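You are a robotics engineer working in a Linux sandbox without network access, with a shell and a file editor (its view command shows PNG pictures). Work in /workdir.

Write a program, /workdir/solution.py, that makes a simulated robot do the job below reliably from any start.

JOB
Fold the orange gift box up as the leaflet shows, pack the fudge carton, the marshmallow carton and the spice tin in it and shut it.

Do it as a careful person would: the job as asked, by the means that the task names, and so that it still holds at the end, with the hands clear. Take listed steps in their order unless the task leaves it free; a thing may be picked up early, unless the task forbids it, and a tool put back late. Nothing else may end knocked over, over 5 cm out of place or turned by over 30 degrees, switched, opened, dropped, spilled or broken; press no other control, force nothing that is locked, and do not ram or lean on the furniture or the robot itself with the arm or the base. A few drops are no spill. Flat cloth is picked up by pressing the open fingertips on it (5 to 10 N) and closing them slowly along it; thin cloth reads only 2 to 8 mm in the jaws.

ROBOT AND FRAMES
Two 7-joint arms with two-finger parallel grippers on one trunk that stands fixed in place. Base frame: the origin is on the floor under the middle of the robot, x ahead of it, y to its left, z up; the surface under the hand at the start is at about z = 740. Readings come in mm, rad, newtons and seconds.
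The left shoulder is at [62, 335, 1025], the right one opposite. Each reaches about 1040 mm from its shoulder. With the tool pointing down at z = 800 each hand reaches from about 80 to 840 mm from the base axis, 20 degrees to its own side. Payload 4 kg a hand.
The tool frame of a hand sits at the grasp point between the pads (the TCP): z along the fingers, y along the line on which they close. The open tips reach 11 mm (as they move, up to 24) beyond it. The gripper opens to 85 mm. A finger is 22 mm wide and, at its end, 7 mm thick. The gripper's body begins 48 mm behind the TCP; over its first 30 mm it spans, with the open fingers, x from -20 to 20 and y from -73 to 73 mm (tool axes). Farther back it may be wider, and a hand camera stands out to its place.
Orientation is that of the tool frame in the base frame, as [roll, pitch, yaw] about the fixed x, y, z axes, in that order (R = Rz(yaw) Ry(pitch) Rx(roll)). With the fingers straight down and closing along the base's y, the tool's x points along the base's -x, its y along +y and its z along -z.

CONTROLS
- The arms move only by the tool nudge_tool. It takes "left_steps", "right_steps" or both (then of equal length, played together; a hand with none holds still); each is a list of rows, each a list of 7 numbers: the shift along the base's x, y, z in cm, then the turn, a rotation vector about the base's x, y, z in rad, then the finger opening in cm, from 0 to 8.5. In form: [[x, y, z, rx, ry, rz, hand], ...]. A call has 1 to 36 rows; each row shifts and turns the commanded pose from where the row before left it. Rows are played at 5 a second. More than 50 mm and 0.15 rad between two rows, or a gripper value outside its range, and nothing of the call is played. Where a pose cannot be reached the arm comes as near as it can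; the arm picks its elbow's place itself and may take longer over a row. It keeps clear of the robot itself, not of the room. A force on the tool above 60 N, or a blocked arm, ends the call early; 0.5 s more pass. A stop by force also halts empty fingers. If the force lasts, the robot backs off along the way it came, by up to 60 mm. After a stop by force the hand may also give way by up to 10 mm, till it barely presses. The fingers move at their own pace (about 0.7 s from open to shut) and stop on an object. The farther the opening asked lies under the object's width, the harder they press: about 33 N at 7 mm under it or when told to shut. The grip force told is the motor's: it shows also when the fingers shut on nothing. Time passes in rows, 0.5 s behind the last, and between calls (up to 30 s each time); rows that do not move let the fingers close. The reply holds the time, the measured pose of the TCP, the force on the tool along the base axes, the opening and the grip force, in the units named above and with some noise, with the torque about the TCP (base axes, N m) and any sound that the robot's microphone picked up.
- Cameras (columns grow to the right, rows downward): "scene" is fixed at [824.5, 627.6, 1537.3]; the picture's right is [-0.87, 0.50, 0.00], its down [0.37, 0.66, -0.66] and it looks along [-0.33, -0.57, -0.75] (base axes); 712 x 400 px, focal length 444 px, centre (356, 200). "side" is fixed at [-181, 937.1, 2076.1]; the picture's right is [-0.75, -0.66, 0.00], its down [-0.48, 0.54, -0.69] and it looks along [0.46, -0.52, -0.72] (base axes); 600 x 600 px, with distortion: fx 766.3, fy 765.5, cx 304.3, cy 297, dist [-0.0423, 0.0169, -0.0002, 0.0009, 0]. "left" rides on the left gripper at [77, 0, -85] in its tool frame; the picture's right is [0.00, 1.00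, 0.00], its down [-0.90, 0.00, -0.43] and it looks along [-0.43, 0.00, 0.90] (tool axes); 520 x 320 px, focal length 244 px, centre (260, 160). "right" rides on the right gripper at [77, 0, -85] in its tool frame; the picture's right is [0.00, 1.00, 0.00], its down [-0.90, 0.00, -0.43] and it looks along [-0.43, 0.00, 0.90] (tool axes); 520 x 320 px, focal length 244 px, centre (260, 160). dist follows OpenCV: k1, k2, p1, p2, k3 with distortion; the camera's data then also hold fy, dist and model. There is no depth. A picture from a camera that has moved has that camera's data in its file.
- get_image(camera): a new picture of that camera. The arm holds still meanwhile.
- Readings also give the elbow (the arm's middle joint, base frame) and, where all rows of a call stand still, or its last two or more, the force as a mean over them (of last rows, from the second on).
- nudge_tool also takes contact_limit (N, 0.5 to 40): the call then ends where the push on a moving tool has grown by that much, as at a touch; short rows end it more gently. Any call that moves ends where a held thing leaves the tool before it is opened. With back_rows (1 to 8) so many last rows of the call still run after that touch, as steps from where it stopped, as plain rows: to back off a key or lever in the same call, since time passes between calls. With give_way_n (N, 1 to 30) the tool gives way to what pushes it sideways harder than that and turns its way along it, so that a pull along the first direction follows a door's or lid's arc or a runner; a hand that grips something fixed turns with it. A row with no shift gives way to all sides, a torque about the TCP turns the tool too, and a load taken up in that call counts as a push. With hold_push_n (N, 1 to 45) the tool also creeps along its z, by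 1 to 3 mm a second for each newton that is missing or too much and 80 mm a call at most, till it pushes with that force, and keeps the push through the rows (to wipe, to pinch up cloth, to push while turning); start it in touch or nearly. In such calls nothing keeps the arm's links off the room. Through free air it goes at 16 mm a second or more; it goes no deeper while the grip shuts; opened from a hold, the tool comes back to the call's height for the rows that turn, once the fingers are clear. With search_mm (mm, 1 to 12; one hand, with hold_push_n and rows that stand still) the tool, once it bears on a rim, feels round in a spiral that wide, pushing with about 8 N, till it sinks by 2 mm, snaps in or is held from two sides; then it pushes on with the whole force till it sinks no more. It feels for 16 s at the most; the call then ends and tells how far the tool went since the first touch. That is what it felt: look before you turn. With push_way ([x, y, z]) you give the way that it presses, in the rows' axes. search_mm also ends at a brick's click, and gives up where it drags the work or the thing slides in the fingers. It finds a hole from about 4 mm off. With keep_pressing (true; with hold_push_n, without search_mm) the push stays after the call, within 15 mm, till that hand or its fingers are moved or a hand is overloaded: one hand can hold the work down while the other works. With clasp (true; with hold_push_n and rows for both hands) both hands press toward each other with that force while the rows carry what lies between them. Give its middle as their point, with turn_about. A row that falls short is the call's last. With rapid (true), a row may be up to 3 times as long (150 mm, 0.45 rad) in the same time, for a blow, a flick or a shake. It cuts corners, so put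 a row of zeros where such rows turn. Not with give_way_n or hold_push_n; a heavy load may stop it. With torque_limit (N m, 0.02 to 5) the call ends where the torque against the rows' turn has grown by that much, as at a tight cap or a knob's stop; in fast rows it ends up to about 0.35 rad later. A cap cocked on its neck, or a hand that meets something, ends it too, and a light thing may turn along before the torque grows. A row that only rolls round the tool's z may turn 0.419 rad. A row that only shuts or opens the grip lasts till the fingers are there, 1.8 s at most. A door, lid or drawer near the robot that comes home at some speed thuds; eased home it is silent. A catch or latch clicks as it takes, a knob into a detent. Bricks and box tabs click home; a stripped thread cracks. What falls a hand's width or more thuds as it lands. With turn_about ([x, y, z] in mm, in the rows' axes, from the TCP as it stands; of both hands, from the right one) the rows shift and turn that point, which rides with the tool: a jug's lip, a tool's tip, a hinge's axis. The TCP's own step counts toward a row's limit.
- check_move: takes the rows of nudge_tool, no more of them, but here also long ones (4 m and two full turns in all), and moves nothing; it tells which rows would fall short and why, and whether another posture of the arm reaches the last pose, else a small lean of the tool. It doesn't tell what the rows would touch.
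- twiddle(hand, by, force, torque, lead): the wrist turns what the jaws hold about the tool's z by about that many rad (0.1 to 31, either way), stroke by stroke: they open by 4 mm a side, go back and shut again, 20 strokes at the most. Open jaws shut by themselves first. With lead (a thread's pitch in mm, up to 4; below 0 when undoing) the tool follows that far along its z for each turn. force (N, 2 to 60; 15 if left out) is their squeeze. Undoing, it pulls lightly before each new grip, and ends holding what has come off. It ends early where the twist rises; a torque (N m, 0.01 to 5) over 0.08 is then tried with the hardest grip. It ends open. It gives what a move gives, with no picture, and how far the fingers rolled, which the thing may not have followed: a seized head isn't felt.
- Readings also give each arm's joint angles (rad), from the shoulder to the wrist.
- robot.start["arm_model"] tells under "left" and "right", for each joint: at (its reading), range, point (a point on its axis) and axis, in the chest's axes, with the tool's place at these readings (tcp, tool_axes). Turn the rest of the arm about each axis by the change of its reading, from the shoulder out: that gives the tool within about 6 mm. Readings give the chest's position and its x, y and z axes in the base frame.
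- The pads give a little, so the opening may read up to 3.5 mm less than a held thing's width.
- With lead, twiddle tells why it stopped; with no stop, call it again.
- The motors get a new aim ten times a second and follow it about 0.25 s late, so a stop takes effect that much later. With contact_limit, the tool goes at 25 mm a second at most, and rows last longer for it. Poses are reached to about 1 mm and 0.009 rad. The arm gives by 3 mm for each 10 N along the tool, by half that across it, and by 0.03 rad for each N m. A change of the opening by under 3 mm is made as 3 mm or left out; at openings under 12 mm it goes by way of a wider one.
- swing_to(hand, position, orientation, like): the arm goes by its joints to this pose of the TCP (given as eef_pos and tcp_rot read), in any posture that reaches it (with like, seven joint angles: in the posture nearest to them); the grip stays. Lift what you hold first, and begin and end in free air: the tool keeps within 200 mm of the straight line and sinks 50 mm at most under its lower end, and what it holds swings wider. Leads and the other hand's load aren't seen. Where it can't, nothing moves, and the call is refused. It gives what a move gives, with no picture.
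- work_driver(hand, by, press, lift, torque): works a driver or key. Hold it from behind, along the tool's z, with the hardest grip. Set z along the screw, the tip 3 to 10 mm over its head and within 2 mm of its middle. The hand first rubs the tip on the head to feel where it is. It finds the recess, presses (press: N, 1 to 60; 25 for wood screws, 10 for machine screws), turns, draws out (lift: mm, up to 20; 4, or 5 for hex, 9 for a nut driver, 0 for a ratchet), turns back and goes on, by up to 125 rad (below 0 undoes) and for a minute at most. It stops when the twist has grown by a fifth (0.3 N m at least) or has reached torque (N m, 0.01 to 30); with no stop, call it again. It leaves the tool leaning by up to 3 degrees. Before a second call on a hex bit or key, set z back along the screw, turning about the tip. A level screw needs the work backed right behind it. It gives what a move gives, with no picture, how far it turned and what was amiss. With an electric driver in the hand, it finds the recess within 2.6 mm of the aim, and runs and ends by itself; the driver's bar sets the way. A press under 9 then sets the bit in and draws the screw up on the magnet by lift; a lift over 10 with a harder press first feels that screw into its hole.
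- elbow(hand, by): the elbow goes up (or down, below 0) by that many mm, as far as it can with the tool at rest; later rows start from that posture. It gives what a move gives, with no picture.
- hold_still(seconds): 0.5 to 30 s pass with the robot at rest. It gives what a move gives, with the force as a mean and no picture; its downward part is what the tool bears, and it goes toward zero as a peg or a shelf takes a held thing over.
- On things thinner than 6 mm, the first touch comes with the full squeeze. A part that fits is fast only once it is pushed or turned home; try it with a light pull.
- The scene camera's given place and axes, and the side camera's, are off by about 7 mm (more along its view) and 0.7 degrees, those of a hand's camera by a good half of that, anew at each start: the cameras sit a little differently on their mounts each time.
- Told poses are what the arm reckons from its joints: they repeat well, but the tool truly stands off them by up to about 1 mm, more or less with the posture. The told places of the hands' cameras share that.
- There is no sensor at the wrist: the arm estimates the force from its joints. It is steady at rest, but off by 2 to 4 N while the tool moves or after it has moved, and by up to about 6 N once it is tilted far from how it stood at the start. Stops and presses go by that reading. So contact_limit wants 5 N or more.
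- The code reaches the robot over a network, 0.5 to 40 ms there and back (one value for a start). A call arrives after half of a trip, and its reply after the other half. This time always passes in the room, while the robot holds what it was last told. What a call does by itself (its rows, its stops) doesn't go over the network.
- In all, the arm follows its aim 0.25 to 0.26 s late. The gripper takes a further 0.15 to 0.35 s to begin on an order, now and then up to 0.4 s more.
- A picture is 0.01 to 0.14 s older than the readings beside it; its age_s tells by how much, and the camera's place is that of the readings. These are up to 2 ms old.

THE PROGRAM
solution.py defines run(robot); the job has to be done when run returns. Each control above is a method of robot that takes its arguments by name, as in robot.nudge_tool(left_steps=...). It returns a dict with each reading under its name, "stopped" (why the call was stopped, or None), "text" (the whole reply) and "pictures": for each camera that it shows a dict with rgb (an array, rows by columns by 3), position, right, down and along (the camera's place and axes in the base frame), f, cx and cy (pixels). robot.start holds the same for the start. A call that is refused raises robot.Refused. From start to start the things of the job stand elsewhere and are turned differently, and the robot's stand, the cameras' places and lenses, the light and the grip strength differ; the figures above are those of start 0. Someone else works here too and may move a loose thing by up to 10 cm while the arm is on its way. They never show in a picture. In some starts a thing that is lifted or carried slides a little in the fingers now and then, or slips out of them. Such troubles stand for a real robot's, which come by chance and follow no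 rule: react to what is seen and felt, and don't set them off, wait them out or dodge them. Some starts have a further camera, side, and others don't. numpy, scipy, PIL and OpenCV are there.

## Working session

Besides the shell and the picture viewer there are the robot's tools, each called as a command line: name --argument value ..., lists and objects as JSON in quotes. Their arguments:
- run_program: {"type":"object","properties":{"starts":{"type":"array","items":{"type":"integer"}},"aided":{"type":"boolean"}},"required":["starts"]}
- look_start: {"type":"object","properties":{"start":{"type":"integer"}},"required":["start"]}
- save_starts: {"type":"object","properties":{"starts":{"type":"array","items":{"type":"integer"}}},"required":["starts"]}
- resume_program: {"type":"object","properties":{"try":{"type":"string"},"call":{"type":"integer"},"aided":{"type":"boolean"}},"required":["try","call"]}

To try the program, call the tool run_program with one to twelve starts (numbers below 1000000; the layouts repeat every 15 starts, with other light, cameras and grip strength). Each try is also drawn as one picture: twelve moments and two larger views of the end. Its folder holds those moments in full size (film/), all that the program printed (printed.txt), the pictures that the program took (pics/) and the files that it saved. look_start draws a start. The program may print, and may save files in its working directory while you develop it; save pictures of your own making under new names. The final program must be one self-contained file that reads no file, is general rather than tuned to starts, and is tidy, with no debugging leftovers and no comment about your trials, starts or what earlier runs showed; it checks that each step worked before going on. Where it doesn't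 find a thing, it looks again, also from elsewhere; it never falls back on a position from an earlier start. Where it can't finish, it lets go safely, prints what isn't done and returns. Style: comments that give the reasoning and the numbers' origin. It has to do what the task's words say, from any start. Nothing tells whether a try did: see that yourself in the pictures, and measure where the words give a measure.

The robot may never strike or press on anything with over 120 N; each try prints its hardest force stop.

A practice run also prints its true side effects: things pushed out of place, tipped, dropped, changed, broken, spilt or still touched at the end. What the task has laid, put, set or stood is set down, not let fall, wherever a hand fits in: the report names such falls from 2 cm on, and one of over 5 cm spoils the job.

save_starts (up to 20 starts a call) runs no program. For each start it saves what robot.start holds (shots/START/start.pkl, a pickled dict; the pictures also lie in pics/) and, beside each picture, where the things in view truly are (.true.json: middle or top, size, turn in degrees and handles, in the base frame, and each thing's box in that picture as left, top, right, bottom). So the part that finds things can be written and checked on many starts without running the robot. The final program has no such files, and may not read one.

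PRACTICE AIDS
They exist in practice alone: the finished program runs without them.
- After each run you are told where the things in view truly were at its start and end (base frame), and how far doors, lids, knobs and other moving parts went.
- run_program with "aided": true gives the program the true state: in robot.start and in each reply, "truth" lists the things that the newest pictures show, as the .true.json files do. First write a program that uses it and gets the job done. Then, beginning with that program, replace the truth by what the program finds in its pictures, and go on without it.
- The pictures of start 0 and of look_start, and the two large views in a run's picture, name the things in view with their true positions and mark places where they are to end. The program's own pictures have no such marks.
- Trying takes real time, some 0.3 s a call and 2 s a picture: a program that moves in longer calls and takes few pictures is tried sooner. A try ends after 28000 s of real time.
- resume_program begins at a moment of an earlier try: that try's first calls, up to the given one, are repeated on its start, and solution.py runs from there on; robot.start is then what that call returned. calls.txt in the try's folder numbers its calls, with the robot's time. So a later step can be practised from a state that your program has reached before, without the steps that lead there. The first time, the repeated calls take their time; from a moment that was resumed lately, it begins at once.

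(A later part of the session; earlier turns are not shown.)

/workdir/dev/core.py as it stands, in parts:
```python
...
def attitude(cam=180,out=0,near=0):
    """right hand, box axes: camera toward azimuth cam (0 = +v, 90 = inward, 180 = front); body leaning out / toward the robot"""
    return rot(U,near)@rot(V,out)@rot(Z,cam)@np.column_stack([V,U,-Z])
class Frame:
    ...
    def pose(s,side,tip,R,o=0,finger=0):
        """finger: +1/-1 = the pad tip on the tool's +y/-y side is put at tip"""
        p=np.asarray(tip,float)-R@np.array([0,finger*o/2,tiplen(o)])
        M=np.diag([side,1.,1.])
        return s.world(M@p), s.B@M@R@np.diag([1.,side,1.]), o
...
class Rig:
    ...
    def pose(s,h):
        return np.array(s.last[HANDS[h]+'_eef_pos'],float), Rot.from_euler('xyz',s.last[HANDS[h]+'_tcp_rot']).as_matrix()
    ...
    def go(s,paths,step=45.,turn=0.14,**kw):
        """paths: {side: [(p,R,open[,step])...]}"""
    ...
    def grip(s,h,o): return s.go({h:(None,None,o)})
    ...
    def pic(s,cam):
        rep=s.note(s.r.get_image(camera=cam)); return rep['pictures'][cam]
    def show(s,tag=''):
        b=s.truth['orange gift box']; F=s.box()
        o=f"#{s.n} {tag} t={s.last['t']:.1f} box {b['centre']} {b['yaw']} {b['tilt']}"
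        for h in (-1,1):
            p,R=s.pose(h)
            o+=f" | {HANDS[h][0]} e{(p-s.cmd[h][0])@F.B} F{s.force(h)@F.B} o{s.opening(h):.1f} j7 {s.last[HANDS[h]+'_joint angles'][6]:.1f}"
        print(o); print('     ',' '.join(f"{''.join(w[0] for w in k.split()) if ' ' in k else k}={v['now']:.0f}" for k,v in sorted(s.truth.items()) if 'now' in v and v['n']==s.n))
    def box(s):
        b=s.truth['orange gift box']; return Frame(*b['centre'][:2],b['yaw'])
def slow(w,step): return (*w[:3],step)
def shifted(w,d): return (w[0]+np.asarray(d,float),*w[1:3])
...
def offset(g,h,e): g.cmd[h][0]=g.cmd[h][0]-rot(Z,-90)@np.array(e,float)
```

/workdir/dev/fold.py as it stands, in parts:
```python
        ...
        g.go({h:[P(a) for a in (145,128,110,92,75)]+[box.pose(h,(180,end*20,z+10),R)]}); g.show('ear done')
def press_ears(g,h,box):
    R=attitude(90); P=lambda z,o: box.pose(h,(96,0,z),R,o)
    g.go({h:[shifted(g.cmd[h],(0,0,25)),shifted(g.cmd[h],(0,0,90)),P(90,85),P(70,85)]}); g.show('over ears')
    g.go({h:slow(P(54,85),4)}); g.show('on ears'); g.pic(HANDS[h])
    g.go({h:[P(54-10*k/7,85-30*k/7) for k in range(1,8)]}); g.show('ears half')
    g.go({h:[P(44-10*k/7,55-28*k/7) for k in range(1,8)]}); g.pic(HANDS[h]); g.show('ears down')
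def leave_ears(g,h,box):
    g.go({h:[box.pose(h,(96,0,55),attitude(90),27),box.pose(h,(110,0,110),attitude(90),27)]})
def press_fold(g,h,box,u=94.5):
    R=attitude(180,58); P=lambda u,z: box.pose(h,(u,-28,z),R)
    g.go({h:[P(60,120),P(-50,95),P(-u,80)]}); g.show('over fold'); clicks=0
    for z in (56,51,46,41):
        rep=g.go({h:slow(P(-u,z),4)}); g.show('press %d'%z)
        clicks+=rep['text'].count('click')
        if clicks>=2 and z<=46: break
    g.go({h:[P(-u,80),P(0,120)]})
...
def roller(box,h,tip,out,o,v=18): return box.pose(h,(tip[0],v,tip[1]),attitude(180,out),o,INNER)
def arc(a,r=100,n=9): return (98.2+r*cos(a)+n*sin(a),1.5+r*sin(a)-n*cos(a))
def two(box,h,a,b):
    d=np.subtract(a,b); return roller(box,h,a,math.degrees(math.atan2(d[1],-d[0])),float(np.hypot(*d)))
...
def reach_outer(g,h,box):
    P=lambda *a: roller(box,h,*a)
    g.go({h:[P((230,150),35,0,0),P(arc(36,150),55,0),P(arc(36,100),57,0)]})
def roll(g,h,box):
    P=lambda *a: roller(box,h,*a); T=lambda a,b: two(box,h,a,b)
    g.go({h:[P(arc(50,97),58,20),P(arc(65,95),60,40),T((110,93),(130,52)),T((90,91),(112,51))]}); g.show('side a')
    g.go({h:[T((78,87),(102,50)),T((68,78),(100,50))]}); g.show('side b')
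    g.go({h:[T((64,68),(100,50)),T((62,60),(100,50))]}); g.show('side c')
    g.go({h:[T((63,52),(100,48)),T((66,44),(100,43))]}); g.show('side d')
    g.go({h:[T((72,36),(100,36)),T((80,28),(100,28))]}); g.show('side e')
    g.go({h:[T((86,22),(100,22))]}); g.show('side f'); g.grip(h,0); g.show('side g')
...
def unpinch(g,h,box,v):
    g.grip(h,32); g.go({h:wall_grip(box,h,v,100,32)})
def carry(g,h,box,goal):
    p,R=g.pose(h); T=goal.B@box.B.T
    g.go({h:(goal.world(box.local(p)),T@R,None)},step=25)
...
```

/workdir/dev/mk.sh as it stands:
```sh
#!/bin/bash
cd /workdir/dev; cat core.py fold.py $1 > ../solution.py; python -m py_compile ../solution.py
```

```bash
cd /workdir; head -80 runs/029_start4/printed.txt | cut -c1-220; tail -60 runs/029_start4/calls.txt | tr '\n' ';'
```

```text
#0 resumed t=152.7 box [462.0, -26.0, 741.0] -90.0 0 | l e[0. 0. 0.] F[-1.1  0.2  1.6] o0.0 j7 2.6 | r e[-0.9  0.6 10. ] F[ 3.  -3.2 23.3] o0.0 j7 2.0
      
#1 under side t=155.2 box [462.0, -26.0, 741.0] -90.0 0 | l e[-0.5  0.8  0.4] F[-0.5  0.6  0.6] o0.0 j7 2.7 | r e[-1.   0.7 10. ] F[ 3.6 -3.  23.3] o0.0 j7 2.0
      bw=66 fw=68 lbe=89 lfe=90 liw=0 low=1 lwt=0 lid=0 rbe=87 rfe=91 row=1 rwt=0
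#2 side 65 t=157.4 box [462.0, -26.0, 741.0] -90.0 0 | l e[-0.8  0.5  0.2] F[-3.2 -0.1  2.4] o40.0 j7 2.7 | r e[-1.1  0.8 10. ] F[ 3.3 -3.  23.3] o0.0 j7 2.0
      bw=66 fw=68 lbe=89 lfe=90 liw=5 llw=0 low=59 lwt=6 rbe=87 rfe=91 row=1
#3 side a t=159.6 box [462.0, -26.0, 741.0] -90.0 0 | l e[-0.2  0.1 -0.1] F[-1.9 -0.6  2.4] o46.0 j7 2.6 | r e[-1.2  0.8 10. ] F[ 3.4 -2.8 23.2] o0.0 j7 2.0
      bw=66 fw=68 lbe=97 lfe=97 liw=5 llw=0 low=93 lwt=6 rbe=87 rfe=91 row=1
#5 eased t=163.1 box [463.0, -26.0, 741.0] -90.0 0 | l e[-0.7  0.5 -0.5] F[-0.4  1.2  2. ] o0.0 j7 2.7 | r e[-1.3  0.9 10. ] F[ 3.3 -2.7 23.2] o0.0 j7 2.0
      bw=66 fw=68 lbe=89 lfe=90 liw=1 low=49 lwt=1 rbe=87 rfe=91 row=1 rwt=0
#9 held t=170.9 box [462.0, -27.0, 741.0] -90.0 0 | l e[-0.3  0.2 10.1] F[-6.4 -4.6 24.7] o0.0 j7 1.7 | r e[-0.1 -0.4 -1.3] F[-1.2  2.1 -1.5] o0.0 j7 2.8
      bw=66 fw=68 lbe=89 lfe=90 liw=1 low=49 lwt=1 lid=0 rbe=87 rfe=91 riw=-0
#10 under side t=172.4 box [462.0, -27.0, 741.0] -90.0 0 | l e[-0.3  0.3 10.1] F[-4.3 -4.2 23.9] o0.0 j7 1.7 | r e[-1.4 -0.8 -1.7] F[-2.3  3.7 -2.3] o0.0 j7 2.8
      bw=66 fw=68 lbe=89 lfe=90 liw=1 low=49 lwt=1 rfe=91 riw=-0 row=1 rwt=0
#11 side 65 t=174.3 box [462.0, -27.0, 741.0] -90.0 0 | l e[-0.2  0.4 10.1] F[-4.7 -4.1 24.1] o0.0 j7 1.7 | r e[-0.8 -0.5 -0.9] F[-1.6  2.6 -1.4] o40.0 j7 2.7
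      bw=66 fw=68 lbe=89 lfe=90 low=49 lwt=1 rbe=87 rfe=91 riw=5 row=60 rwt=6
#12 side a t=175.7 box [462.0, -27.0, 741.0] -90.0 0 | l e[-0.1  0.5 10.1] F[-4.4 -4.  24. ] o0.0 j7 1.7 | r e[-0.8 -0.7 -0.9] F[-1.4  2.4 -2. ] o46.0 j7 2.6
      bw=66 fw=68 lbe=89 lfe=90 low=49 rbe=99 rfe=100 riw=5 rlw=22 row=94 rwt=6
#14 eased t=179.1 box [462.0, -27.0, 741.0] -90.0 0 | l e[ 0.   0.6 10.1] F[-4.6 -3.6 24. ] o0.0 j7 1.7 | r e[-0.6 -0.2 -1.3] F[-1.7  2.3 -1.2] o0.0 j7 2.7
      bw=66 fw=68 lbe=89 lfe=90 low=49 lwt=1 rbe=87 rfe=91 riw=1 row=49 rwt=1
#15 over ears t=183.3 box [462.0, -27.0, 741.0] -90.0 0 | l e[ 0.8  0.1 -0.2] F[-1.6  3.   0.9] o85.2 j7 0.6 | r e[-0.5 -0.1 -1.2] F[-1.6  2.5 -0.6] o0.0 j7 2.7
      lbe=88 lfe=90 liw=1 llw=0 low=49 lwt=1 rbe=87 rfe=91 riw=1 row=49 rwt=1
#16 on ears t=184.7 box [462.0, -27.0, 741.0] -90.0 0 | l e[0.8 1.8 4.5] F[-0.8  0.1  9.4] o86.8 j7 0.5 | r e[-0.5 -0.2 -1.1] F[-1.6  2.6 -0.6] o0.0 j7 2.7
      bw=73 lbe=90 lfe=91 liw=1 llw=0 low=49 lwt=1 rbe=87 riw=1 row=49 rwt=1
#18 ears half t=202.3 box [462.0, -27.0, 741.0] -90.0 0 | l e[1.5 1.5 4.2] F[-1.4 -0.3  8.8] o57.2 j7 0.5 | r e[-0.5 -0.2 -1.1] F[-1.7  2.7 -0.6] o0.0 j7 2.7
      lbe=90 lfe=92 liw=1 llw=-0 low=49 lwt=1 rbe=87 riw=1 rlw=22 row=49 rwt=1
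#20 ears down t=214.8 box [462.0, -27.0, 741.0] -90.0 0 | l e[2.  1.2 5.6] F[-2.4 -0.1 12.9] o28.8 j7 0.5 | r e[-0.5 -0.3 -1.1] F[-1.7  2.7 -0.6] o0.0 j7 2.7
      lbe=90 lfe=92 liw=1 llw=-0 low=49 lwt=1 rbe=87 riw=1 rlw=22 row=48 rwt=1
#21 side a t=216.2 box [464.0, -21.0, 758.0] -89.0 10 | l e[0.1 1.9 5.9] F[-3.2  0.4 12.2] o29.2 j7 0.5 | r e[ 1.5  0.2 -0.4] F[3.4 2.5 1.5] o46.0 j7 2.6
      lbe=102 lfe=99 liw=1 llw=-0 low=48 lwt=1 rbe=89 rfe=91 riw=-11 row=83 rwt=-10
#22 side b t=217.8 box [465.0, 77.0, 742.0] -89.0 0 | l e[ 0.7 -0.  -0.2] F[-1.9 -0.4  1.5] o26.5 j7 0.5 | r e[-0.3 -0.4 -1.6] F[-2.   2.5 -1.2] o42.8 j7 2.3
      bw=74 fw=76 lbe=89 lfe=90 lid=-0 rbe=87 rfe=91 riw=0 rlw=22 row=54 rwt=-1
#23 side c t=219.2 box [466.0, 86.0, 741.0] -90.0 0 | l e[ 0.6 -0.  -0.2] F[-1.4 -0.2  0.2] o26.5 j7 0.5 | r e[-0.4 -0.1 -1.5] F[-1.   1.6 -0.9] o40.0 j7 2.0
      bw=73 fw=76 lbe=88 lfe=90 lid=-0 rbe=87 rfe=91 riw=1 rlw=22 row=54 rwt=-1
#24 side d t=220.4 box [468.0, 112.0, 741.0] -90.0 0 | l e[ 0.7 -0.  -0.1] F[-1.  -0.3  0.3] o26.5 j7 0.5 | r e[-0.5  0.2 -0.6] F[-0.4  0.9 -1.4] o34.0 j7 1.9
      bw=72 fw=76 lbe=88 lfe=90 lid=-0 rbe=87 rfe=91 riw=1 rlw=22 row=42 rwt=-1
#25 side e t=221.3 box [469.0, 117.0, 741.0] -90.0 0 | l e[ 0.7 -0.  -0.1] F[-0.9 -0.1  0.4] o26.5 j7 0.5 | r e[-0.8 -0.4 -1.1] F[ 0.9  1.3 -1. ] o20.0 j7 1.9
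      bw=72 fw=76 lbe=88 lfe=90 lid=-0 rbe=87 rfe=91 riw=-0 rlw=22 row=35 rwt=-2
#26 side f t=222.5 box [469.0, 117.0, 741.0] -90.0 0 | l e[ 0.7 -0.  -0.1] F[-1.2  0.   0.5] o26.5 j7 0.5 | r e[-0.8 -0.1 -1.3] F[-0.9  1.5 -0.9] o14.0 j7 1.9
      bw=72 fw=76 lbe=88 lfe=90 lid=-0 rbe=87 rfe=91 riw=-0 rlw=22 row=32 rwt=-3
#27 side g t=223.6 box [469.0, 117.0, 741.0] -90.0 0 | l e[ 0.7 -0.  -0.1] F[-1.1 -0.4  0.5] o26.5 j7 0.5 | r e[-0.8 -0.1 -1.2] F[-1.   1.4 -1. ] o0.0 j7 1.9
      bw=72 fw=76 lbe=88 lfe=90 lid=-0 rbe=87 rfe=91 riw=-1 rlw=22 row=37 rwt=-3
#28 left ears t=224.9 box [469.0, 117.0, 741.0] -90.0 0 | l e[ 0.1  0.7 -0.2] F[-1.9  0.9 -1.2] o26.5 j7 0.6 | r e[-0.8 -0.1 -1.2] F[-0.9  1.4 -1. ] o0.0 j7 1.9
      bw=72 fw=76 lfe=90 lid=-0 rbe=87 rfe=91 riw=-1 rlw=22 row=37 rwt=-3 tf=-0
#29 carried t=227.0 box [469.0, 117.0, 741.0] -90.0 0 | l e[ 0.5  0.6 -0.4] F[-2.   0.8 -1.4] o26.5 j7 0.6 | r e[-0.3 -0.4 -1.7] F[-0.8  0.8 -0.6] o0.0 j7 2.2
      bw=72 fw=76 lfe=90 lid=-0 rbe=87 rfe=91 riw=-1 rlw=22 row=37 rwt=-3 tf=-0
#30 loose t=228.1 box [469.0, 117.0, 741.0] -90.0 0 | l e[ 0.3  0.6 -0.5] F[-2.   0.6 -1.3] o26.5 j7 0.6 | r e[-0.3 -0.4 -1.7] F[-0.9  0.7 -0.8] o10.8 j7 2.2
      bw=72 fw=76 lfe=90 lid=-0 rbe=87 rfe=91 riw=-1 rlw=22 row=37 rwt=-3 tf=-0
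#31 over fold t=232.2 box [469.0, 117.0, 741.0] -90.0 0 | l e[0.6 0.7 0.4] F[-1.5  0.5  3.1] o0.0 j7 2.2 | r e[-0.3 -0.4 -1.7] F[-0.5  0.2 -1.1] o10.8 j7 2.2
      bw=72 fw=76 lbe=88 lfe=90 lid=-0 rbe=87 rfe=91 riw=-1 rlw=22 row=37 rwt=-3
#32 press 56 t=233.9 box [469.0, 117.0, 741.0] -90.0 0 | l e[ 0.7  0.1 -0.3] F[-1.4  0.2  2.5] o0.0 j7 2.2 | r e[-0.3 -0.4 -1.7] F[-0.4  0.3 -1.1] o10.8 j7 2.2
      bw=72 fw=76 lbe=88 lfe=90 lid=-0 rbe=87 rfe=83 riw=-1 rlw=22 row=37 rwt=-3
#33 press 51 t=234.9 box [469.0, 117.0, 741.0] -90.0 0 | l e[ 0.9  0.1 -0.4] F[-1.2  1.   2.7] o0.0 j7 2.2 | r e[-0.3 -0.4 -1.7] F[-0.4  0.3 -1.1] o10.8 j7 2.2
      bw=72 fw=76 lbe=88 lfe=90 lid=-0 rbe=87 rfe=83 riw=-1 rlw=22 row=37 rwt=-3
#34 press 46 t=235.8 box [469.0, 117.0, 741.0] -90.0 0 | l e[0.7 0.1 0.1] F[-0.2  0.4  2.5] o0.0 j7 2.2 | r e[-0.3 -0.4 -1.7] F[-0.5  0.3 -1.1] o10.8 j7 2.2
      bw=72 fw=76 lbe=88 lfe=90 lid=-0 rbe=87 rfe=83 riw=-1 rlw=22 row=37 rwt=-3
#35 press 41 t=236.7 box [469.0, 117.0, 741.0] -90.0 0 | l e[0.8 0.3 0.4] F[-1.6 -0.5  2.5] o0.0 j7 2.2 | r e[-0.3 -0.4 -1.7] F[-0.4  0.3 -1. ] o10.8 j7 2.2
      bw=72 fw=76 lbe=88 lfe=90 lid=-0 rbe=87 rfe=82 riw=-1 rlw=22 row=37 rwt=-3
#38 first done t=239.7 box [469.0, 117.0, 741.0] -90.0 0 | l e[ 1.5  1.  -0.7] F[0.7 0.4 1.3] o0.0 j7 2.4 | r e[-0.3 -0.4 -1.7] F[-0.2  0.5 -1. ] o0.0 j7 2.2
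      bw=72 fw=76 lbe=88 lfe=90 liw=1 llw=-0 low=47 lwt=1 lid=-0 rbe=87 rfe=82
#40 side a t=244.5 box [470.0, 36.0, 741.0] -90.0 0 | l e[ 0.6 -0.1  0.6] F[-1.   1.3  1.3] o45.5 j7 2.8 | r e[-0.2 -0.4 -1.7] F[ 0.2  0.3 -0.5] o0.0 j7 2.2
      lbe=88 lfe=90 liw=1 llw=-0 low=53 lwt=1 rbe=87 riw=-1 rlw=22 row=38 rwt=-3
#41 side b t=245.6 box [472.0, -5.0, 741.0] -89.0 0 | l e[ 0.2  0.9 -0.3] F[-1.3 -0.2  0.1] o42.5 j7 2.4 | r e[-0.4 -0.3 -1.7] F[ 0.2  0.5 -0.5] o0.0 j7 2.2
      lbe=88 lfe=90 liw=1 llw=-0 low=45 lwt=1 rbe=86 riw=-1 rlw=22 row=39 rwt=-3
#42 side c t=247.1 box [472.0, -10.0, 741.0] -89.0 0 | l e[0.7 0.4 0.7] F[-1.2 -0.6  0.2] o39.5 j7 2.1 | r e[-0.3 -0.4 -1.7] F[-0.5  0.5 -0.2] o0.0 j7 2.2
      lbe=88 lfe=90 liw=1 llw=-0 low=47 lwt=1 rbe=86 riw=-1 rlw=22 row=39 rwt=-3
#43 side d t=248.7 box [473.0, -23.0, 741.0] -89.0 0 | l e[0.4 0.8 0.8] F[-1.   0.9  1.3] o34.5 j7 2.0 | r e[-0.2 -0.4 -1.7] F[-0.4  0.5 -0.3] o0.0 j7 2.2
      lbe=88 lfe=90 liw=1 llw=-0 low=42 lwt=0 rbe=86 riw=-1 rlw=22 row=39 rwt=-3
#44 side e t=250.2 box [473.0, -31.0, 741.0] -89.0 0 | l e[0.3 0.3 0.1] F[-0.6 -0.4  0.8] o19.5 j7 1.9 | r e[-0.3 -0.4 -1.7] F[-0.5  0.5 -0.1] o0.0 j7 2.2
      lbe=88 lfe=90 liw=-0 llw=-0 low=35 lwt=-0 rbe=86 riw=-1 rlw=22 row=39 rwt=-3
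#45 side f t=251.4 box [473.0, -33.0, 741.0] -89.0 0 | l e[ 1.1 -0.  -0.2] F[-1.3 -0.2  1.2] o14.5 j7 1.9 | r e[-0.3 -0.4 -1.7] F[-0.5  0.5 -0.3] o0.0 j7 2.2
      lbe=88 lfe=90 liw=-0 llw=-0 low=38 lwt=-1 rbe=86 riw=-1 rlw=22 row=39 rwt=-3
#46 side g t=252.5 box [473.0, -33.0, 741.0] -89.0 0 | l e[ 1.1 -0.  -0.2] F[-1.3 -0.3  1.3] o0.0 j7 1.9 | r e[-0.3 -0.4 -1.7] F[-0.4  0.5 -0.2] o0.0 j7 2.2
      lbe=88 lfe=90 liw=-0 llw=-0 low=38 lwt=-1 rbe=86 riw=-1 rlw=22 row=39 rwt=-3
  TEXT ['stopped in row 7 (right hand): the arm was blocked; the commanded pose is now the measured one']
#49 unpinched t=257.9 box [436.0, 45.0, 769.0] -105.0 16 | l e[0. 0. 0.] F[-5.3  1.8  1.7] o10.8 j7 2.0 | r e[0. 0. 0.] F[ 1.5  3.3 -0.9] o31.2 j7 1.9
      bw=65 lbe=138 liw=-92 low=105 lwt=20 lid=-1 rbe=119 riw=-0 rlw=16 row=98 rwt=-3
  TEXT ['heard: thud']
#50 over fold t=261.9 box [424.0, 19.0, 60.0] -119.0 73 | l e[0.9 0.9 0. ] F[-1.8  1.   0.7] o10.8 j7 2.0 | r e[-0.7 -0.5 -0.4] F[-3.3  0.4 -1.2] o0.0 j7 2.0
      
56 144.0 s nudge_tool;57 146.5 s nudge_tool;58 150.0 s hold_still;59 152.7 s nudge_tool;60 155.2 s nudge_tool;61 157.4 s nudge_tool;62 159.6 s nudge_tool;63 161.6 s hold_still;64 163.1 s nudge_tool;65 164.6 s nudge_tool;66 166.5 s nudge_tool;67 168.4 s nudge_tool;68 170.9 s nudge_tool;69 172.4 s nudge_tool;70 174.3 s nudge_tool;71 175.7 s nudge_tool;72 177.7 s hold_still;73 179.1 s nudge_tool;74 183.3 s nudge_tool;75 184.7 s nudge_tool;76 184.7 s get_image;77 202.3 s nudge_tool;78 214.8 s nudge_tool;79 214.8 s get_image;80 216.2 s nudge_tool;81 217.8 s nudge_tool;82 219.2 s nudge_tool;83 220.4 s nudge_tool;84 221.3 s nudge_tool;85 222.5 s nudge_tool;86 223.6 s nudge_tool;87 224.9 s nudge_tool;88 227.0 s nudge_tool;89 228.1 s nudge_tool;90 232.2 s nudge_tool;91 233.9 s nudge_tool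;92 234.9 s nudge_tool;93 235.8 s nudge_tool;94 236.7 s nudge_tool;95 238.8 s nudge_tool;96 239.7 s nudge_tool;97 239.7 s get_image;98 243.2 s nudge_tool;99 244.5 s nudge_tool;100 245.6 s nudge_tool;101 247.1 s nudge_tool;102 248.7 s nudge_tool;103 250.2 s nudge_tool;104 251.4 s nudge_tool;105 252.5 s nudge_tool;106 253.6 s nudge_tool;107 254.9 s nudge_tool;108 257.9 s nudge_tool;109 261.9 s nudge_tool;110 263.8 s nudge_tool;111 264.7 s nudge_tool;112 265.6 s nudge_tool;113 266.6 s nudge_tool;114 267.9 s nudge_tool;115 267.9 s get_image;
```

View /workdir/runs/029_start4/film.png

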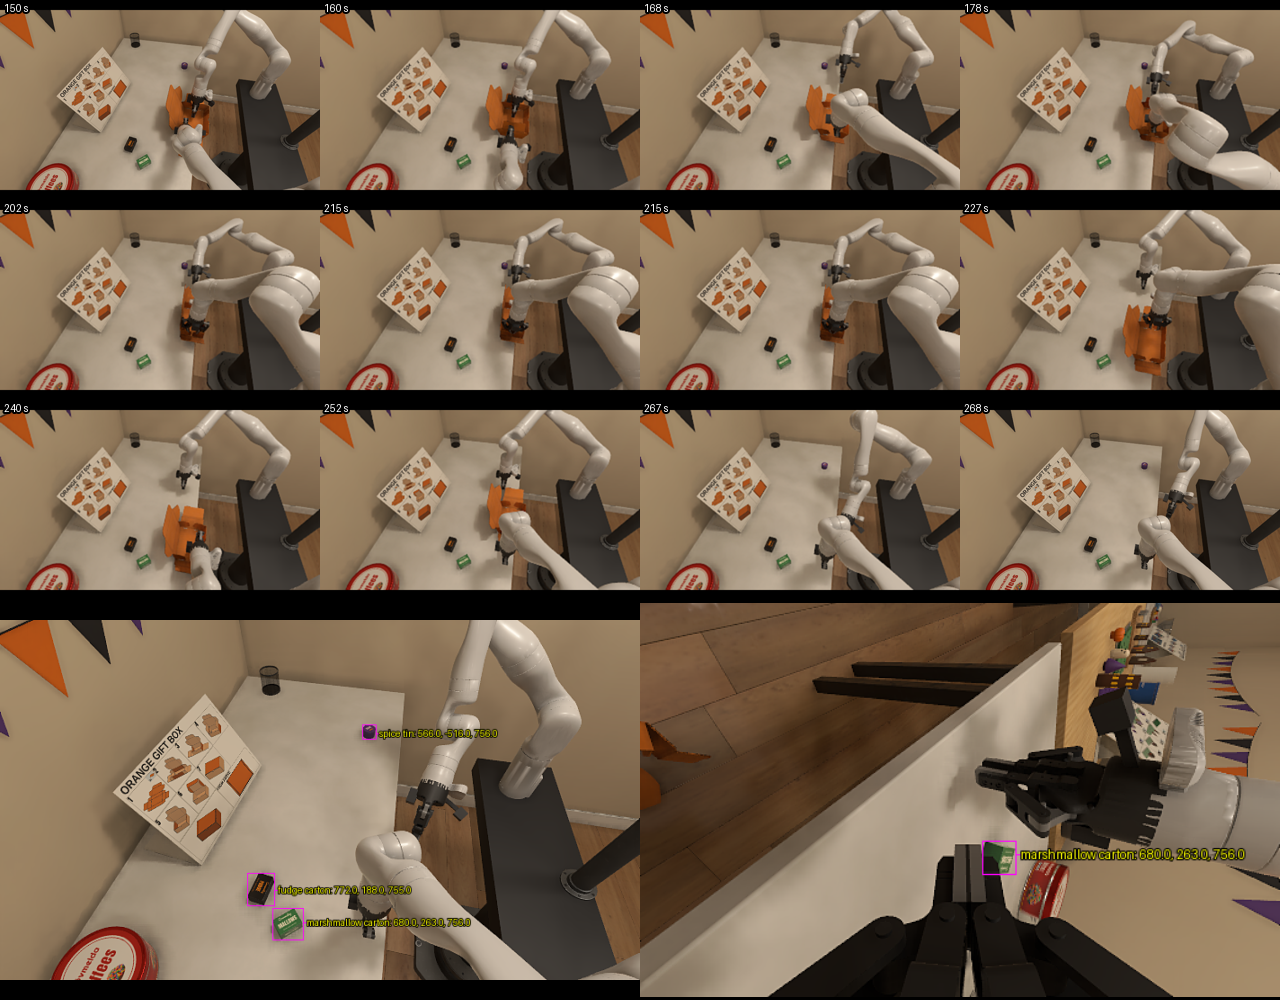

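```bash
cd /workdir; head -40 runs/027_start4/printed.txt | cut -c1-200; grep -n -A1 -E "under|half|up|released|at ear|pinched|over|back|let go" runs/016_start4/printed.txt | cut -c1-200 | head -60
```

```text
#0 resumed t=94.8 box [461.0, -26.0, 741.0] -90.0 0 | l e[0. 0. 0.] F[-0.  -0.7  0.2] o0.0 j7 2.3 | r e[0. 0. 0.] F[-1.4  2.6 -1.7] o34.8 j7 -1.1
      
#3 held t=106.4 box [461.0, -27.0, 741.0] -90.0 0 | l e[ 0.1  0.5 10.2] F[-7.3 -4.5 21. ] o0.0 j7 1.9 | r e[-0.7 -0.7 -0.4] F[-2.   1.3 -0.9] o0.0 j7 2.8
      bw=73 fw=72 lbe=-0 lfe=-0 low=0 lid=0 rbe=-1 rfe=0 riw=-0 row=1 rwt=0
#5 ear over t=110.4 box [461.0, -27.0, 741.0] -90.0 0 | l e[ 0.4  0.7 10.2] F[-6.7 -4.2 20.5] o0.0 j7 1.9 | r e[-0.8 -0.5 -0.3] F[-0.7  3.4 -0.6] o0.0 j7 2.4
      bw=73 fw=69 lbe=-0 lfe=-0 low=0 lid=0 rbe=-1 rfe=160 riw=-0 row=1 rwt=0
#7 ear done t=116.0 box [461.0, -27.0, 741.0] -90.0 0 | l e[ 0.6  0.8 10.2] F[-6.9 -4.  20.7] o0.0 j7 1.9 | r e[-0.6 -1.  -1.1] F[-3.   1.9 -0.4] o0.0 j7 2.7
      bw=73 fw=69 lbe=-0 lfe=-0 low=0 lid=0 rbe=-1 rfe=91 riw=-0 row=1 rwt=0
#9 ear over t=120.0 box [462.0, -27.0, 741.0] -90.0 0 | l e[0.7 1.5 9.9] F[-6.2 -2.8 19.8] o0.0 j7 1.9 | r e[ 0.7 -0.8 -0.4] F[ 3.5  2.2 -0.1] o0.0 j7 2.5
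      bw=59 fw=69 lfe=-0 low=0 lid=0 rbe=153 rfe=91 riw=-0 rlw=43 row=1 rwt=0
#11 ear done t=126.2 box [462.0, -27.0, 741.0] -90.0 0 | l e[0.9 1.6 9.9] F[-6.  -3.8 21. ] o0.0 j7 1.9 | r e[-0.9 -0.5 -1.1] F[-2.2  2.5 -2. ] o0.0 j7 2.7
      bw=68 fw=69 lbe=-0 lfe=-0 low=0 rbe=87 rfe=91 riw=-0 rlw=22 row=1 rwt=0
#14 held t=132.9 box [462.0, -27.0, 741.0] -90.0 0 | l e[0.6 0.  0.9] F[-2.3  0.4  1. ] o0.0 j7 2.5 | r e[-0.4  0.  10. ] F[ 4.2 -4.6 24.2] o0.0 j7 2.0
      bw=68 fw=69 lfe=-0 liw=0 lwt=-0 lid=0 rbe=87 rfe=91 rlw=22 row=1 rwt=0
#16 ear over t=136.9 box [462.0, -27.0, 741.0] -90.0 0 | l e[ 1.  -0.   0.3] F[-3.3  1.   0.7] o0.0 j7 2.3 | r e[-0.6  0.2 10. ] F[ 3.8 -4.3 23.6] o0.0 j7 2.0
      bw=68 fw=68 lbe=-0 lfe=160 liw=0 low=0 lwt=-0 rbe=87 rfe=91 row=1 rwt=0
#18 ear done t=142.5 box [462.0, -27.0, 741.0] -90.0 0 | l e[-0.2 -0.1  0.9] F[-1.6 -1.4  0.7] o0.0 j7 2.5 | r e[-0.8  0.4 10. ] F[ 3.9 -3.9 23.8] o0.0 j7 2.0
      bw=68 fw=68 lbe=-0 lfe=90 liw=-0 low=0 lwt=-0 rbe=87 rfe=91 row=1 rwt=0
#20 ear over t=146.5 box [462.0, -27.0, 741.0] -90.0 0 | l e[ 0.4 -0.4  0.2] F[-3.2 -0.5  3. ] o0.0 j7 2.4 | r e[-0.9  0.5 10. ] F[ 3.1 -3.6 23.4] o0.0 j7 2.0
      bw=67 fw=68 lbe=156 lfe=90 llw=0 low=0 lwt=-0 lid=0 rbe=87 rfe=91 row=1
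#22 ear done t=152.7 box [462.0, -26.0, 741.0] -90.0 0 | l e[0.2 0.  0.5] F[-1.1  0.2  1.6] o0.0 j7 2.6 | r e[-0.9  0.6 10. ] F[ 3.  -3.2 23.3] o0.0 j7 2.0
      bw=66 fw=68 lbe=89 lfe=90 liw=-0 low=0 lwt=-0 rbe=87 rfe=91 row=1 rwt=0
#23 under side t=154.4 box [462.0, -26.0, 741.0] -90.0 0 | l e[ 0.2 -0.1  0.3] F[-2.2  0.4  0.6] o0.0 j7 2.7 | r e[-1.   0.7 10. ] F[ 3.3 -3.1 23.1] o0.0 j7 2.0
      bw=66 fw=68 lfe=90 liw=0 low=1 lwt=0 lid=0 rbe=87 rfe=91 row=1 rwt=0
#24 side 65 t=156.6 box [462.0, -26.0, 741.0] -90.0 0 | l e[0.3 0.2 0.2] F[-1.6 -0.4  2.3] o40.0 j7 2.7 | r e[-1.1  0.8 10. ] F[ 3.5 -3.  23.4] o0.0 j7 2.0
      bw=66 fw=68 lbe=89 lfe=90 liw=5 llw=0 low=60 lwt=6 rbe=87 rfe=91 row=1
#25 side b t=158.2 box [462.0, -26.0, 741.0] -90.0 0 | l e[1.1 0.7 2.3] F[-3.2  0.3  3.7] o45.2 j7 2.3 | r e[-1.2  0.8 10. ] F[ 2.9 -2.7 22.7] o0.0 j7 2.0
      bw=66 fw=67 lbe=116 lfe=118 liw=12 llw=0 low=99 lwt=28 rbe=87 rfe=91 row=1
#26 side c t=159.8 box [462.0, -26.0, 741.0] -90.0 0 | l e[1.9 1.  4.3] F[-2.4 -0.6  8.7] o41.5 j7 2.2 | r e[-1.2  0.8 10. ] F[ 3.2 -2.7 23.1] o0.0 j7 2.0
      bw=65 fw=66 lbe=113 lfe=118 liw=56 llw=0 low=100 lwt=24 rbe=87 rfe=91 row=1
#27 over ears t=163.3 box [462.0, -26.0, 741.0] -90.0 0 | l e[1.5 0.7 3.1] F[-2.6 -1.   8.2] o41.5 j7 2.2 | r e[-0.8 -0.5 -0.7] F[0.  1.3 0. ] o52.5 j7 0.8
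      lbe=112 lfe=116 liw=62 llw=0 low=99 lwt=22 rbe=87 rfe=91 rlw=22 row=1 rwt=0
  TEXT ['stops so far: 1, the hardest at 60 N', 'stopped in row 8 (right hand): the force on the tool passed its limit at 60 N (the readings are from after the stop); the commanded pose is now the mea
#28 ears down t=165.3 box [462.0, -28.0, 741.0] -90.0 0 | l e[0. 0. 0.] F[-2.4  0.   3.8] o41.5 j7 2.2 | r e[0. 0. 0.] F[-0.4  1.4  2.4] o13.2 j7 0.8
      lbe=116 lfe=103 liw=58 llw=0 low=92 lwt=31 rbe=88 rfe=91 rlw=18 row=0 rwt=0
  TEXT ['stops so far: 2, the hardest at 60 N', 'stopped in row 4 (left hand): the force on the tool passed its limit at 60 N (the readings are from after the stop); the commanded pose is now the meas
#29 side e t=166.9 box [464.0, -31.0, 741.0] -90.0 0 | l e[0. 0. 0.] F[-3.8 -0.4  8.4] o22.8 j7 2.0 | r e[0. 0. 0.] F[-0.8  0.1  2.3] o12.8 j7 0.8
      lbe=116 lfe=99 liw=80 llw=0 low=92 lwt=16 rbe=90 rfe=91 rlw=18 row=0 rwt=0
  TEXT ['stops so far: 3, the hardest at 69 N', 'stopped in row 3 (left hand): the force on the tool passed its limit at 69 N (the readings are from after the stop); the commanded pose is now the meas
#30 side g t=168.0 box [466.0, -38.0, 741.0] -90.0 0 | l e[0. 0. 0.] F[-2.7 -0.5  7.9] o2.0 j7 2.0 | r e[0. 0. 0.] F[0.  0.2 0.2] o12.8 j7 0.8
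7:#3 under t=59.6 box [458.0, -30.0, 746.0] -89.0 13 | l e[ 0.3 -0.4  5.5] F[-3.3 -2.9  9. ] o56.5 j7 0.8 | r e[ 0.   1.2 -0.6] F[-1.2  2.7 -1.7] o0.0 j7 2.0
8-      bw=-1 fw=72 low=0 lid=-0 rbe=0 rfe=0 riw=-0 rlw=0 row=0 rwt=-0 tf=-0
--
11:#6 half t=62.1 box [459.0, -30.0, 742.0] -88.0 1 | l e[ 1.   5.7 12.9] F[-4.8  0.6 19.5] o58.5 j7 0.9 | r e[ 1.4  1.2 -0.8] F[-1.6  3.8 -4.6] o0.0 j7 2.1
12-      bw=38 fw=72 low=0 lid=9 rbe=0 rfe=0 riw=-0 rlw=26 row=0 rwt=-0 tf=-0
13:#8 up t=63.5 box [457.0, -29.0, 743.0] -89.0 4 | l e[ 1.4  6.2 13.1] F[-5.3 -0.2 19. ] o58.8 j7 0.9 | r e[ 4.8  4.3 -2.2] F[ 4.   7.5 -6.8] o0.0 j7 2.2
14-      bw=74 fw=72 low=0 lid=8 rbe=0 rfe=0 riw=-0 rlw=24 row=0 rwt=-0 tf=-0
15:#11 released t=72.7 box [456.0, -29.0, 741.0] -89.0 0 | l e[ 1.6  3.7 12.2] F[-4.5  0.5 19.2] o58.5 j7 0.9 | r e[-1.   1.1 -0.8] F[-1.5  2.8 -1.3] o0.0 j7 -0.3
16-      bw=35 fw=72 lfe=-0 low=0 lid=1 rbe=0 rfe=0 riw=-0 rlw=11 row=0 rwt=-0
17:#13 at ear t=75.6 box [456.0, -29.0, 741.0] -89.0 0 | l e[ 1.7  3.6 12.2] F[-4.2  0.6 19. ] o58.5 j7 0.9 | r e[-0.2  2.   1.9] F[-0.8  3.6  2.3] o45.5 j7 -1.6
18-      bw=35 fw=72 lfe=-0 low=0 lid=1 rbe=0 rfe=0 riw=-0 rlw=11 row=0 rwt=-0
19:#14 pinched t=77.3 box [456.0, -29.0, 741.0] -89.0 0 | l e[ 1.7  3.7 12.2] F[-4.3  0.7 18.9] o58.5 j7 0.9 | r e[-0.2 -0.2 -0.9] F[ 0.4 -1.1  0.2] o2.8 j7 -1.6
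20-      bw=46 fw=72 lfe=-0 low=0 lid=0 rbe=-0 rfe=0 riw=-0 rlw=11 row=0 rwt=-0
--
23:#16 over t=84.7 box [455.0, -31.0, 742.0] -89.0 0 | l e[ 0.2 -0.1  0.4] F[-0.2 -0.4  0.7] o0.0 j7 2.3 | r e[ 0.4  1.2 -0.6] F[-2.7  1.7  3.3] o2.8 j7 1.3
24-      bw=134 liw=0 llw=0 lwt=0 lid=0 rbe=-0 rfe=0 riw=-0 rlw=11 row=0 rwt=0
25:#20 back t=92.8 box [460.0, -26.0, 743.0] -90.0 2 | l e[ 0.2 -0.   0.3] F[-0.2 -0.4  0.5] o0.0 j7 2.3 | r e[-0.9  1.2 -0.7] F[-2.2 -0.1 -1.4] o3.2 j7 -1.0
26-      bw=76 lfe=-0 liw=0 lwt=0 lid=0 rbe=-1 rfe=0 riw=-0 rlw=11 row=1 rwt=0
27:#22 let go t=94.8 box [461.0, -26.0, 741.0] -90.0 0 | l e[0.4 0.2 0.4] F[-0.  -0.7  0.2] o0.0 j7 2.3 | r e[-0.5  1.5  0.2] F[-1.4  2.6 -1.7] o34.8 j7 -1.1
28-      lfe=-0 liw=0 llw=0 lwt=0 lid=0 rbe=-1 rfe=0 riw=-0 rlw=11 row=1 rwt=0
```

```bash
cd /workdir; python - <<'E'
s=open('dev/fold.py').read()
a=s.index('def press_ears'); b=s.index('def leave_ears')
s=s[:a]+'''def on_ears(g,h,box):
    R=attitude(90); P=lambda z,o: box.pose(h,(96,0,z),R,o)
    g.go({h:[shifted(g.cmd[h],(0,0,25)),shifted(g.cmd[h],(0,0,90)),P(90,85),P(70,85),slow(P(53,85),4)]}); g.show('on ears')
def press_ears(g,h,box):
    R=attitude(90); P=lambda z,o: box.pose(h,(96,0,z),R,o)
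    g.go({h:[P(53-19*k/6,85-58*k/6) for k in range(1,7)]}); g.show('ears down')
'''+s[b:]
s=s.replace('''def roll(g,h,box):
    P=lambda *a: roller(box,h,*a); T=lambda a,b: two(box,h,a,b)
    g.go({h:[P(arc(50,97),58,20),P(arc(65,95),60,40),T((110,93),(130,52)),T((90,91),(112,51))]}); g.show('side a')
    g.go({h:[T((78,87),(102,50))''','''def upright(g,h,box):
    P=lambda *a: roller(box,h,*a); T=lambda a,b: two(box,h,a,b)
    g.go({h:[P(arc(50,97),58,20),P(arc(65,95),60,40),T((110,93),(130,52)),T((99,92),(120,51))]}); g.show('side a')
def roll(g,h,box):
    P=lambda *a: roller(box,h,*a); T=lambda a,b: two(box,h,a,b)
    g.go({h:[T((90,91),(112,51)),T((78,87),(102,50))''')
open('dev/fold.py','w').write(s)
s=open('dev/core.py').read()
s=s.replace("""        print(o); print(""","""        if hasattr(s,'ref') and (np.linalg.norm(F.c-s.ref.c)>15 or b['tilt']>6): print(o); s.pic('side'); raise SystemExit('box moved')
        print(o); print(""")
open('dev/core.py','w').write(s)
E
cat > dev/m3.py <<'E'
def run(robot):
    g=Rig(robot); XE=437.; offset(g,-1,(0,.6,10.1)); g.show('resumed'); g.ref=box=g.box()
    on_ears(g,-1,box); upright(g,1,box)
    press_ears(g,-1,box); box=g.box()
    roll(g,1,box)
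    leave_ears(g,-1,box); g.show('left ears'); g.ref=goal=Frame(XE+100,-30,-90)
    carry(g,1,g.box(),goal); g.show('carried'); g.grip(1,11); g.show('loose')
    press_fold(g,-1,g.box()); g.grip(1,0); g.pic('left'); g.show('first done'); box=g.box()
    reach_outer(g,-1,box); upright(g,-1,box); roll(g,-1,box); g.grip(-1,11)
    unpinch(g,1,box,18); g.show('unpinched')
    press_fold(g,1,g.box()); g.pic('right'); g.show('second done')
E
dev/mk.sh m3.py
```

```text
(no output)
```

resume_program --try "runs/029_start4" --call 73 --aided true

```text
start 4: the program ran to its end; ended at 250 s after 40 calls; force stops 0; side effects: gift box left side is still touched; gift box left inner is still touched; picture: runs/030_start4/film.png
truly, at the start (base frame, mm): orange gift box middle [591.0, -22.0, 741.0], turned -95.0 degrees; fudge carton middle [772.0, 188.0, 755.0], turned 84.0 degrees; orange gift box inside top [595.0, -22.0, 743.0], turned -95.0 degrees; marshmallow carton middle [680.0, 263.0, 756.0], turned -137.0 degrees; spice tin middle [566.0, -516.0, 756.0], turned 52.0 degrees; orange gift box right inner wall middle [576.0, -213.0, 741.0], turned to 0.0 degrees (shut 90.0, open 0.0); orange gift box right front ear middle [492.0, -136.0, 741.0], turned to -0.0 degrees (shut 90.0, open 0.0); orange gift box right wall top middle [578.0, -181.0, 741.0], turned to 0.0 degrees (shut 90.0, open 0.0); orange gift box right outer wall middle [581.0, -149.0, 741.0], turned to 0.0 degrees (shut 90.0, open 0.0); orange gift box right back ear middle [670.0, -151.0, 741.0], turned to 0.0 degrees (shut 90.0, open 0.0); orange gift box left front ear middle [512.0, 107.0, 741.0], turned to -0.0 degrees (shut 90.0, open 0.0); orange gift box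 front wall middle [501.0, -14.0, 741.0], turned to 0.0 degrees (shut 90.0, open 0.0); orange gift box left inner wall middle [607.0, 169.0, 741.0], turned to 0.0 degrees (shut 90.0, open 0.0); orange gift box left wall top middle [604.0, 138.0, 741.0], turned to 0.0 degrees (shut 90.0, open 0.0); orange gift box left outer wall middle [602.0, 105.0, 741.0], turned to 0.0 degrees (shut 90.0, open 0.0); orange gift box back wall middle [682.0, -29.0, 741.0], turned to -0.0 degrees (shut 90.0, open 0.0)
truly, at the end (base frame, mm): orange gift box middle [538.0, -26.0, 741.0], turned -91.0 degrees; fudge carton middle [772.0, 188.0, 755.0], turned 84.0 degrees; orange gift box inside top [542.0, -27.0, 743.0], turned -91.0 degrees; marshmallow carton middle [680.0, 263.0, 756.0], turned -137.0 degrees; spice tin middle [566.0, -516.0, 756.0], turned 52.0 degrees; orange gift box left wall top middle [540.0, 69.0, 801.0], turned to 69.6 degrees (shut 90.0, open 0.0); orange gift box left inner wall middle [540.0, 64.0, 773.0], turned to 106.5 degrees (shut 90.0, open 0.0); orange gift box left outer wall middle [540.0, 72.0, 771.0], turned to 89.6 degrees (shut 90.0, open 0.0); orange gift box left front ear middle [503.0, 69.0, 772.0], turned to 89.5 degrees (shut 90.0, open 0.0); orange gift box left lid wing middle [615.0, 80.0, 860.0], turned to -1.2 degrees (shut 90.0, open 0.0); orange gift box lid middle [612.0, -28.0, 859.0], turned to -1.0 degrees (shut 90.0, open 0.0); orange gift box right wall top middle [536.0, -122.0, 800.0], turned to 75.7 degrees (shut 90.0, open 0.0); orange gift box back wall middle [602.0, -28.0, 771.0], turned to 84.5 degrees (shut 90.0, open 0.0); orange gift box front wall middle [474.0, -25.0, 770.0], turned to 84.4 degrees (shut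 90.0, open 0.0); orange gift box right inner wall middle [536.0, -118.0, 773.0], turned to 103.3 degrees (shut 90.0, open 0.0); orange gift box right front ear middle [499.0, -121.0, 772.0], turned to 89.5 degrees (shut 90.0, open 0.0)
truly, parts that move: orange gift box right inner wall turns from 90 (shut) to 0 (open) degrees: 0 at the start, 0 to 110.6 on the way, 103.3 at the end; orange gift box right front ear turns from 90 (shut) to 0 (open) degrees: -0 at the start, -0 to 99.7 on the way, 89.5 at the end; orange gift box right wall top turns from 90 (shut) to 0 (open) degrees: 0 at the start, 0 to 98 on the way, 75.7 at the end; orange gift box right outer wall turns from 90 (shut) to 0 (open) degrees: 0 at the start, 0 to 93.9 on the way, 89.7 at the end; orange gift box right back ear turns from 90 (shut) to 0 (open) degrees: 0 at the start, 0 to 99.1 on the way, 89.5 at the end; orange gift box left front ear turns from 90 (shut) to 0 (open) degrees: -0 at the start, -0 to 97.5 on the way, 89.5 at the end; orange gift box front wall turns from 90 (shut) to 0 (open) degrees: 0 at the start, 0 to 91.2 on the way, 84.4 at the end; orange gift box left inner wall turns from 90 (shut) to 0 (open) degrees: 0 at the start, 0 to 109.2 on the way, 106.5 at the end
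e=90 lfe=90 liw=32 llw=-1 low=90 lwt=89 rbe=90 rfe=90 riw=110 row=90 rwt=70
#28 side e t=234.8 box [537.0, -27.0, 741.0] -91.0 0 | l e[0.9 1.7 1.6] F[-3.7  2.1  7.4] o21.2 j7 2.0 | r e[ 1.6 -0.2  1.4] F[-0.3  1.3  1.4] o9.5 j7 2.0
      lbe=90 lfe=90 liw=68 low=90 lwt=90 rbe=90 rfe=90 riw=110 rlw=17 row=90 rwt=70
#29 side f t=236.0 box [537.0, -27.0, 741.0] -91.0 0 | l e[1.  1.5 2.3] F[-1.3 -0.5  8.8] o18.8 j7 2.0 | r e[ 0.7 -0.2  1.2] F[-0.3  1.7  1.1] o9.5 j7 2.0
      lbe=89 lfe=90 liw=80 low=89 lwt=85 rbe=90 rfe=90 riw=111 rlw=17 row=90 rwt=70
#30 side g t=237.0 box [537.0, -27.0, 741.0] -91.0 0 | l e[0.7 1.5 2.4] F[-3.2  0.   8.7] o17.5 j7 2.0 | r e[ 0.7 -0.2  1.2] F[-0.3  1.8  1.1] o9.5 j7 2.0
      lbe=90 lfe=90 liw=86 low=90 lwt=80 rbe=90 rfe=90 riw=110 rlw=17 row=90 rwt=70
#33 unpinched t=241.5 box [538.0, -27.0, 741.0] -91.0 0 | l e[-2.6  1.8  3.7] F[-0.   0.8 -0.8] o11.2 j7 2.0 | r e[ 0.6 -0.  -1.3] F[-0.3 -0.2 -0.1] o32.5 j7 2.1
      lbe=90 lfe=90 liw=109 llw=-1 low=90 lwt=70 rbe=90 riw=105 rlw=17 row=90 rwt=74
#34 over fold t=244.6 box [538.0, -27.0, 741.0] -91.0 0 | l e[-2.6  1.8  3.7] F[-1.1 -0.2 -0.9] o11.2 j7 2.0 | r e[ 0.   0.4 -1.1] F[-2.7  3.  -1.6] o0.0 j7 2.4
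      bw=84 fw=84 lbe=90 lfe=90 liw=109 llw=-1 low=90 lwt=70 lid=-1 rwt=74 tf=-0
#35 press 56 t=246.3 box [538.0, -27.0, 743.0] -91.0 1 | l e[-2.6  1.6  3.9] F[-1.1 -0.2 -1. ] o11.2 j7 2.0 | r e[-0.7 -0.1  8.4] F[-1.2 -0.5 14.9] o0.0 j7 2.4
      bw=84 fw=84 lbe=90 lfe=90 liw=109 llw=-1 low=90 lwt=70 lid=-1 riw=104 rwt=75
#36 press 51 t=247.2 box [538.0, -27.0, 744.0] -91.0 1 | l e[-2.8  1.6  3.8] F[-1.7  0.6 -1.2] o11.2 j7 2.0 | r e[-1.3  0.2 12.8] F[-0.9 -2.1 21.4] o0.0 j7 2.4
      bw=84 fw=84 lbe=90 lfe=90 liw=109 llw=-1 low=90 lwt=70 lid=-1 riw=104 rwt=75
#37 press 46 t=248.2 box [538.0, -27.0, 744.0] -91.0 2 | l e[-3.1  1.6  3.9] F[-2.7  0.7 -1.6] o11.5 j7 2.0 | r e[-0.5  0.5 16.7] F[ 1.8 -3.4 28.5] o0.0 j7 2.4
      bw=84 fw=84 lbe=90 lfe=90 liw=109 llw=-1 low=90 lwt=70 lid=-1 riw=104 rwt=75
#38 press 41 t=249.1 box [538.0, -27.0, 745.0] -91.0 2 | l e[-3.4  1.6  3.9] F[-3.6  0.9 -1.6] o11.5 j7 2.0 | r e[-1.   0.6 21.4] F[ 3.3 -3.7 35.9] o0.0 j7 2.4
      bw=84 fw=84 lbe=90 lfe=90 liw=109 llw=-1 low=90 lwt=70 lid=-1 riw=104 rwt=76
#40 second done t=250.4 box [538.0, -26.0, 741.0] -91.0 0 | l e[-2.5  1.7  3.6] F[-0.7 -0.2 -1. ] o11.5 j7 2.0 | r e[-0.2  0.4 -1. ] F[-2.8  1.9 -1.9] o0.0 j7 2.5
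      bw=84 fw=84 lbe=90 lfe=90 liw=106 llw=-1 low=90 lwt=70 lid=-1 riw=103 rwt=76
```

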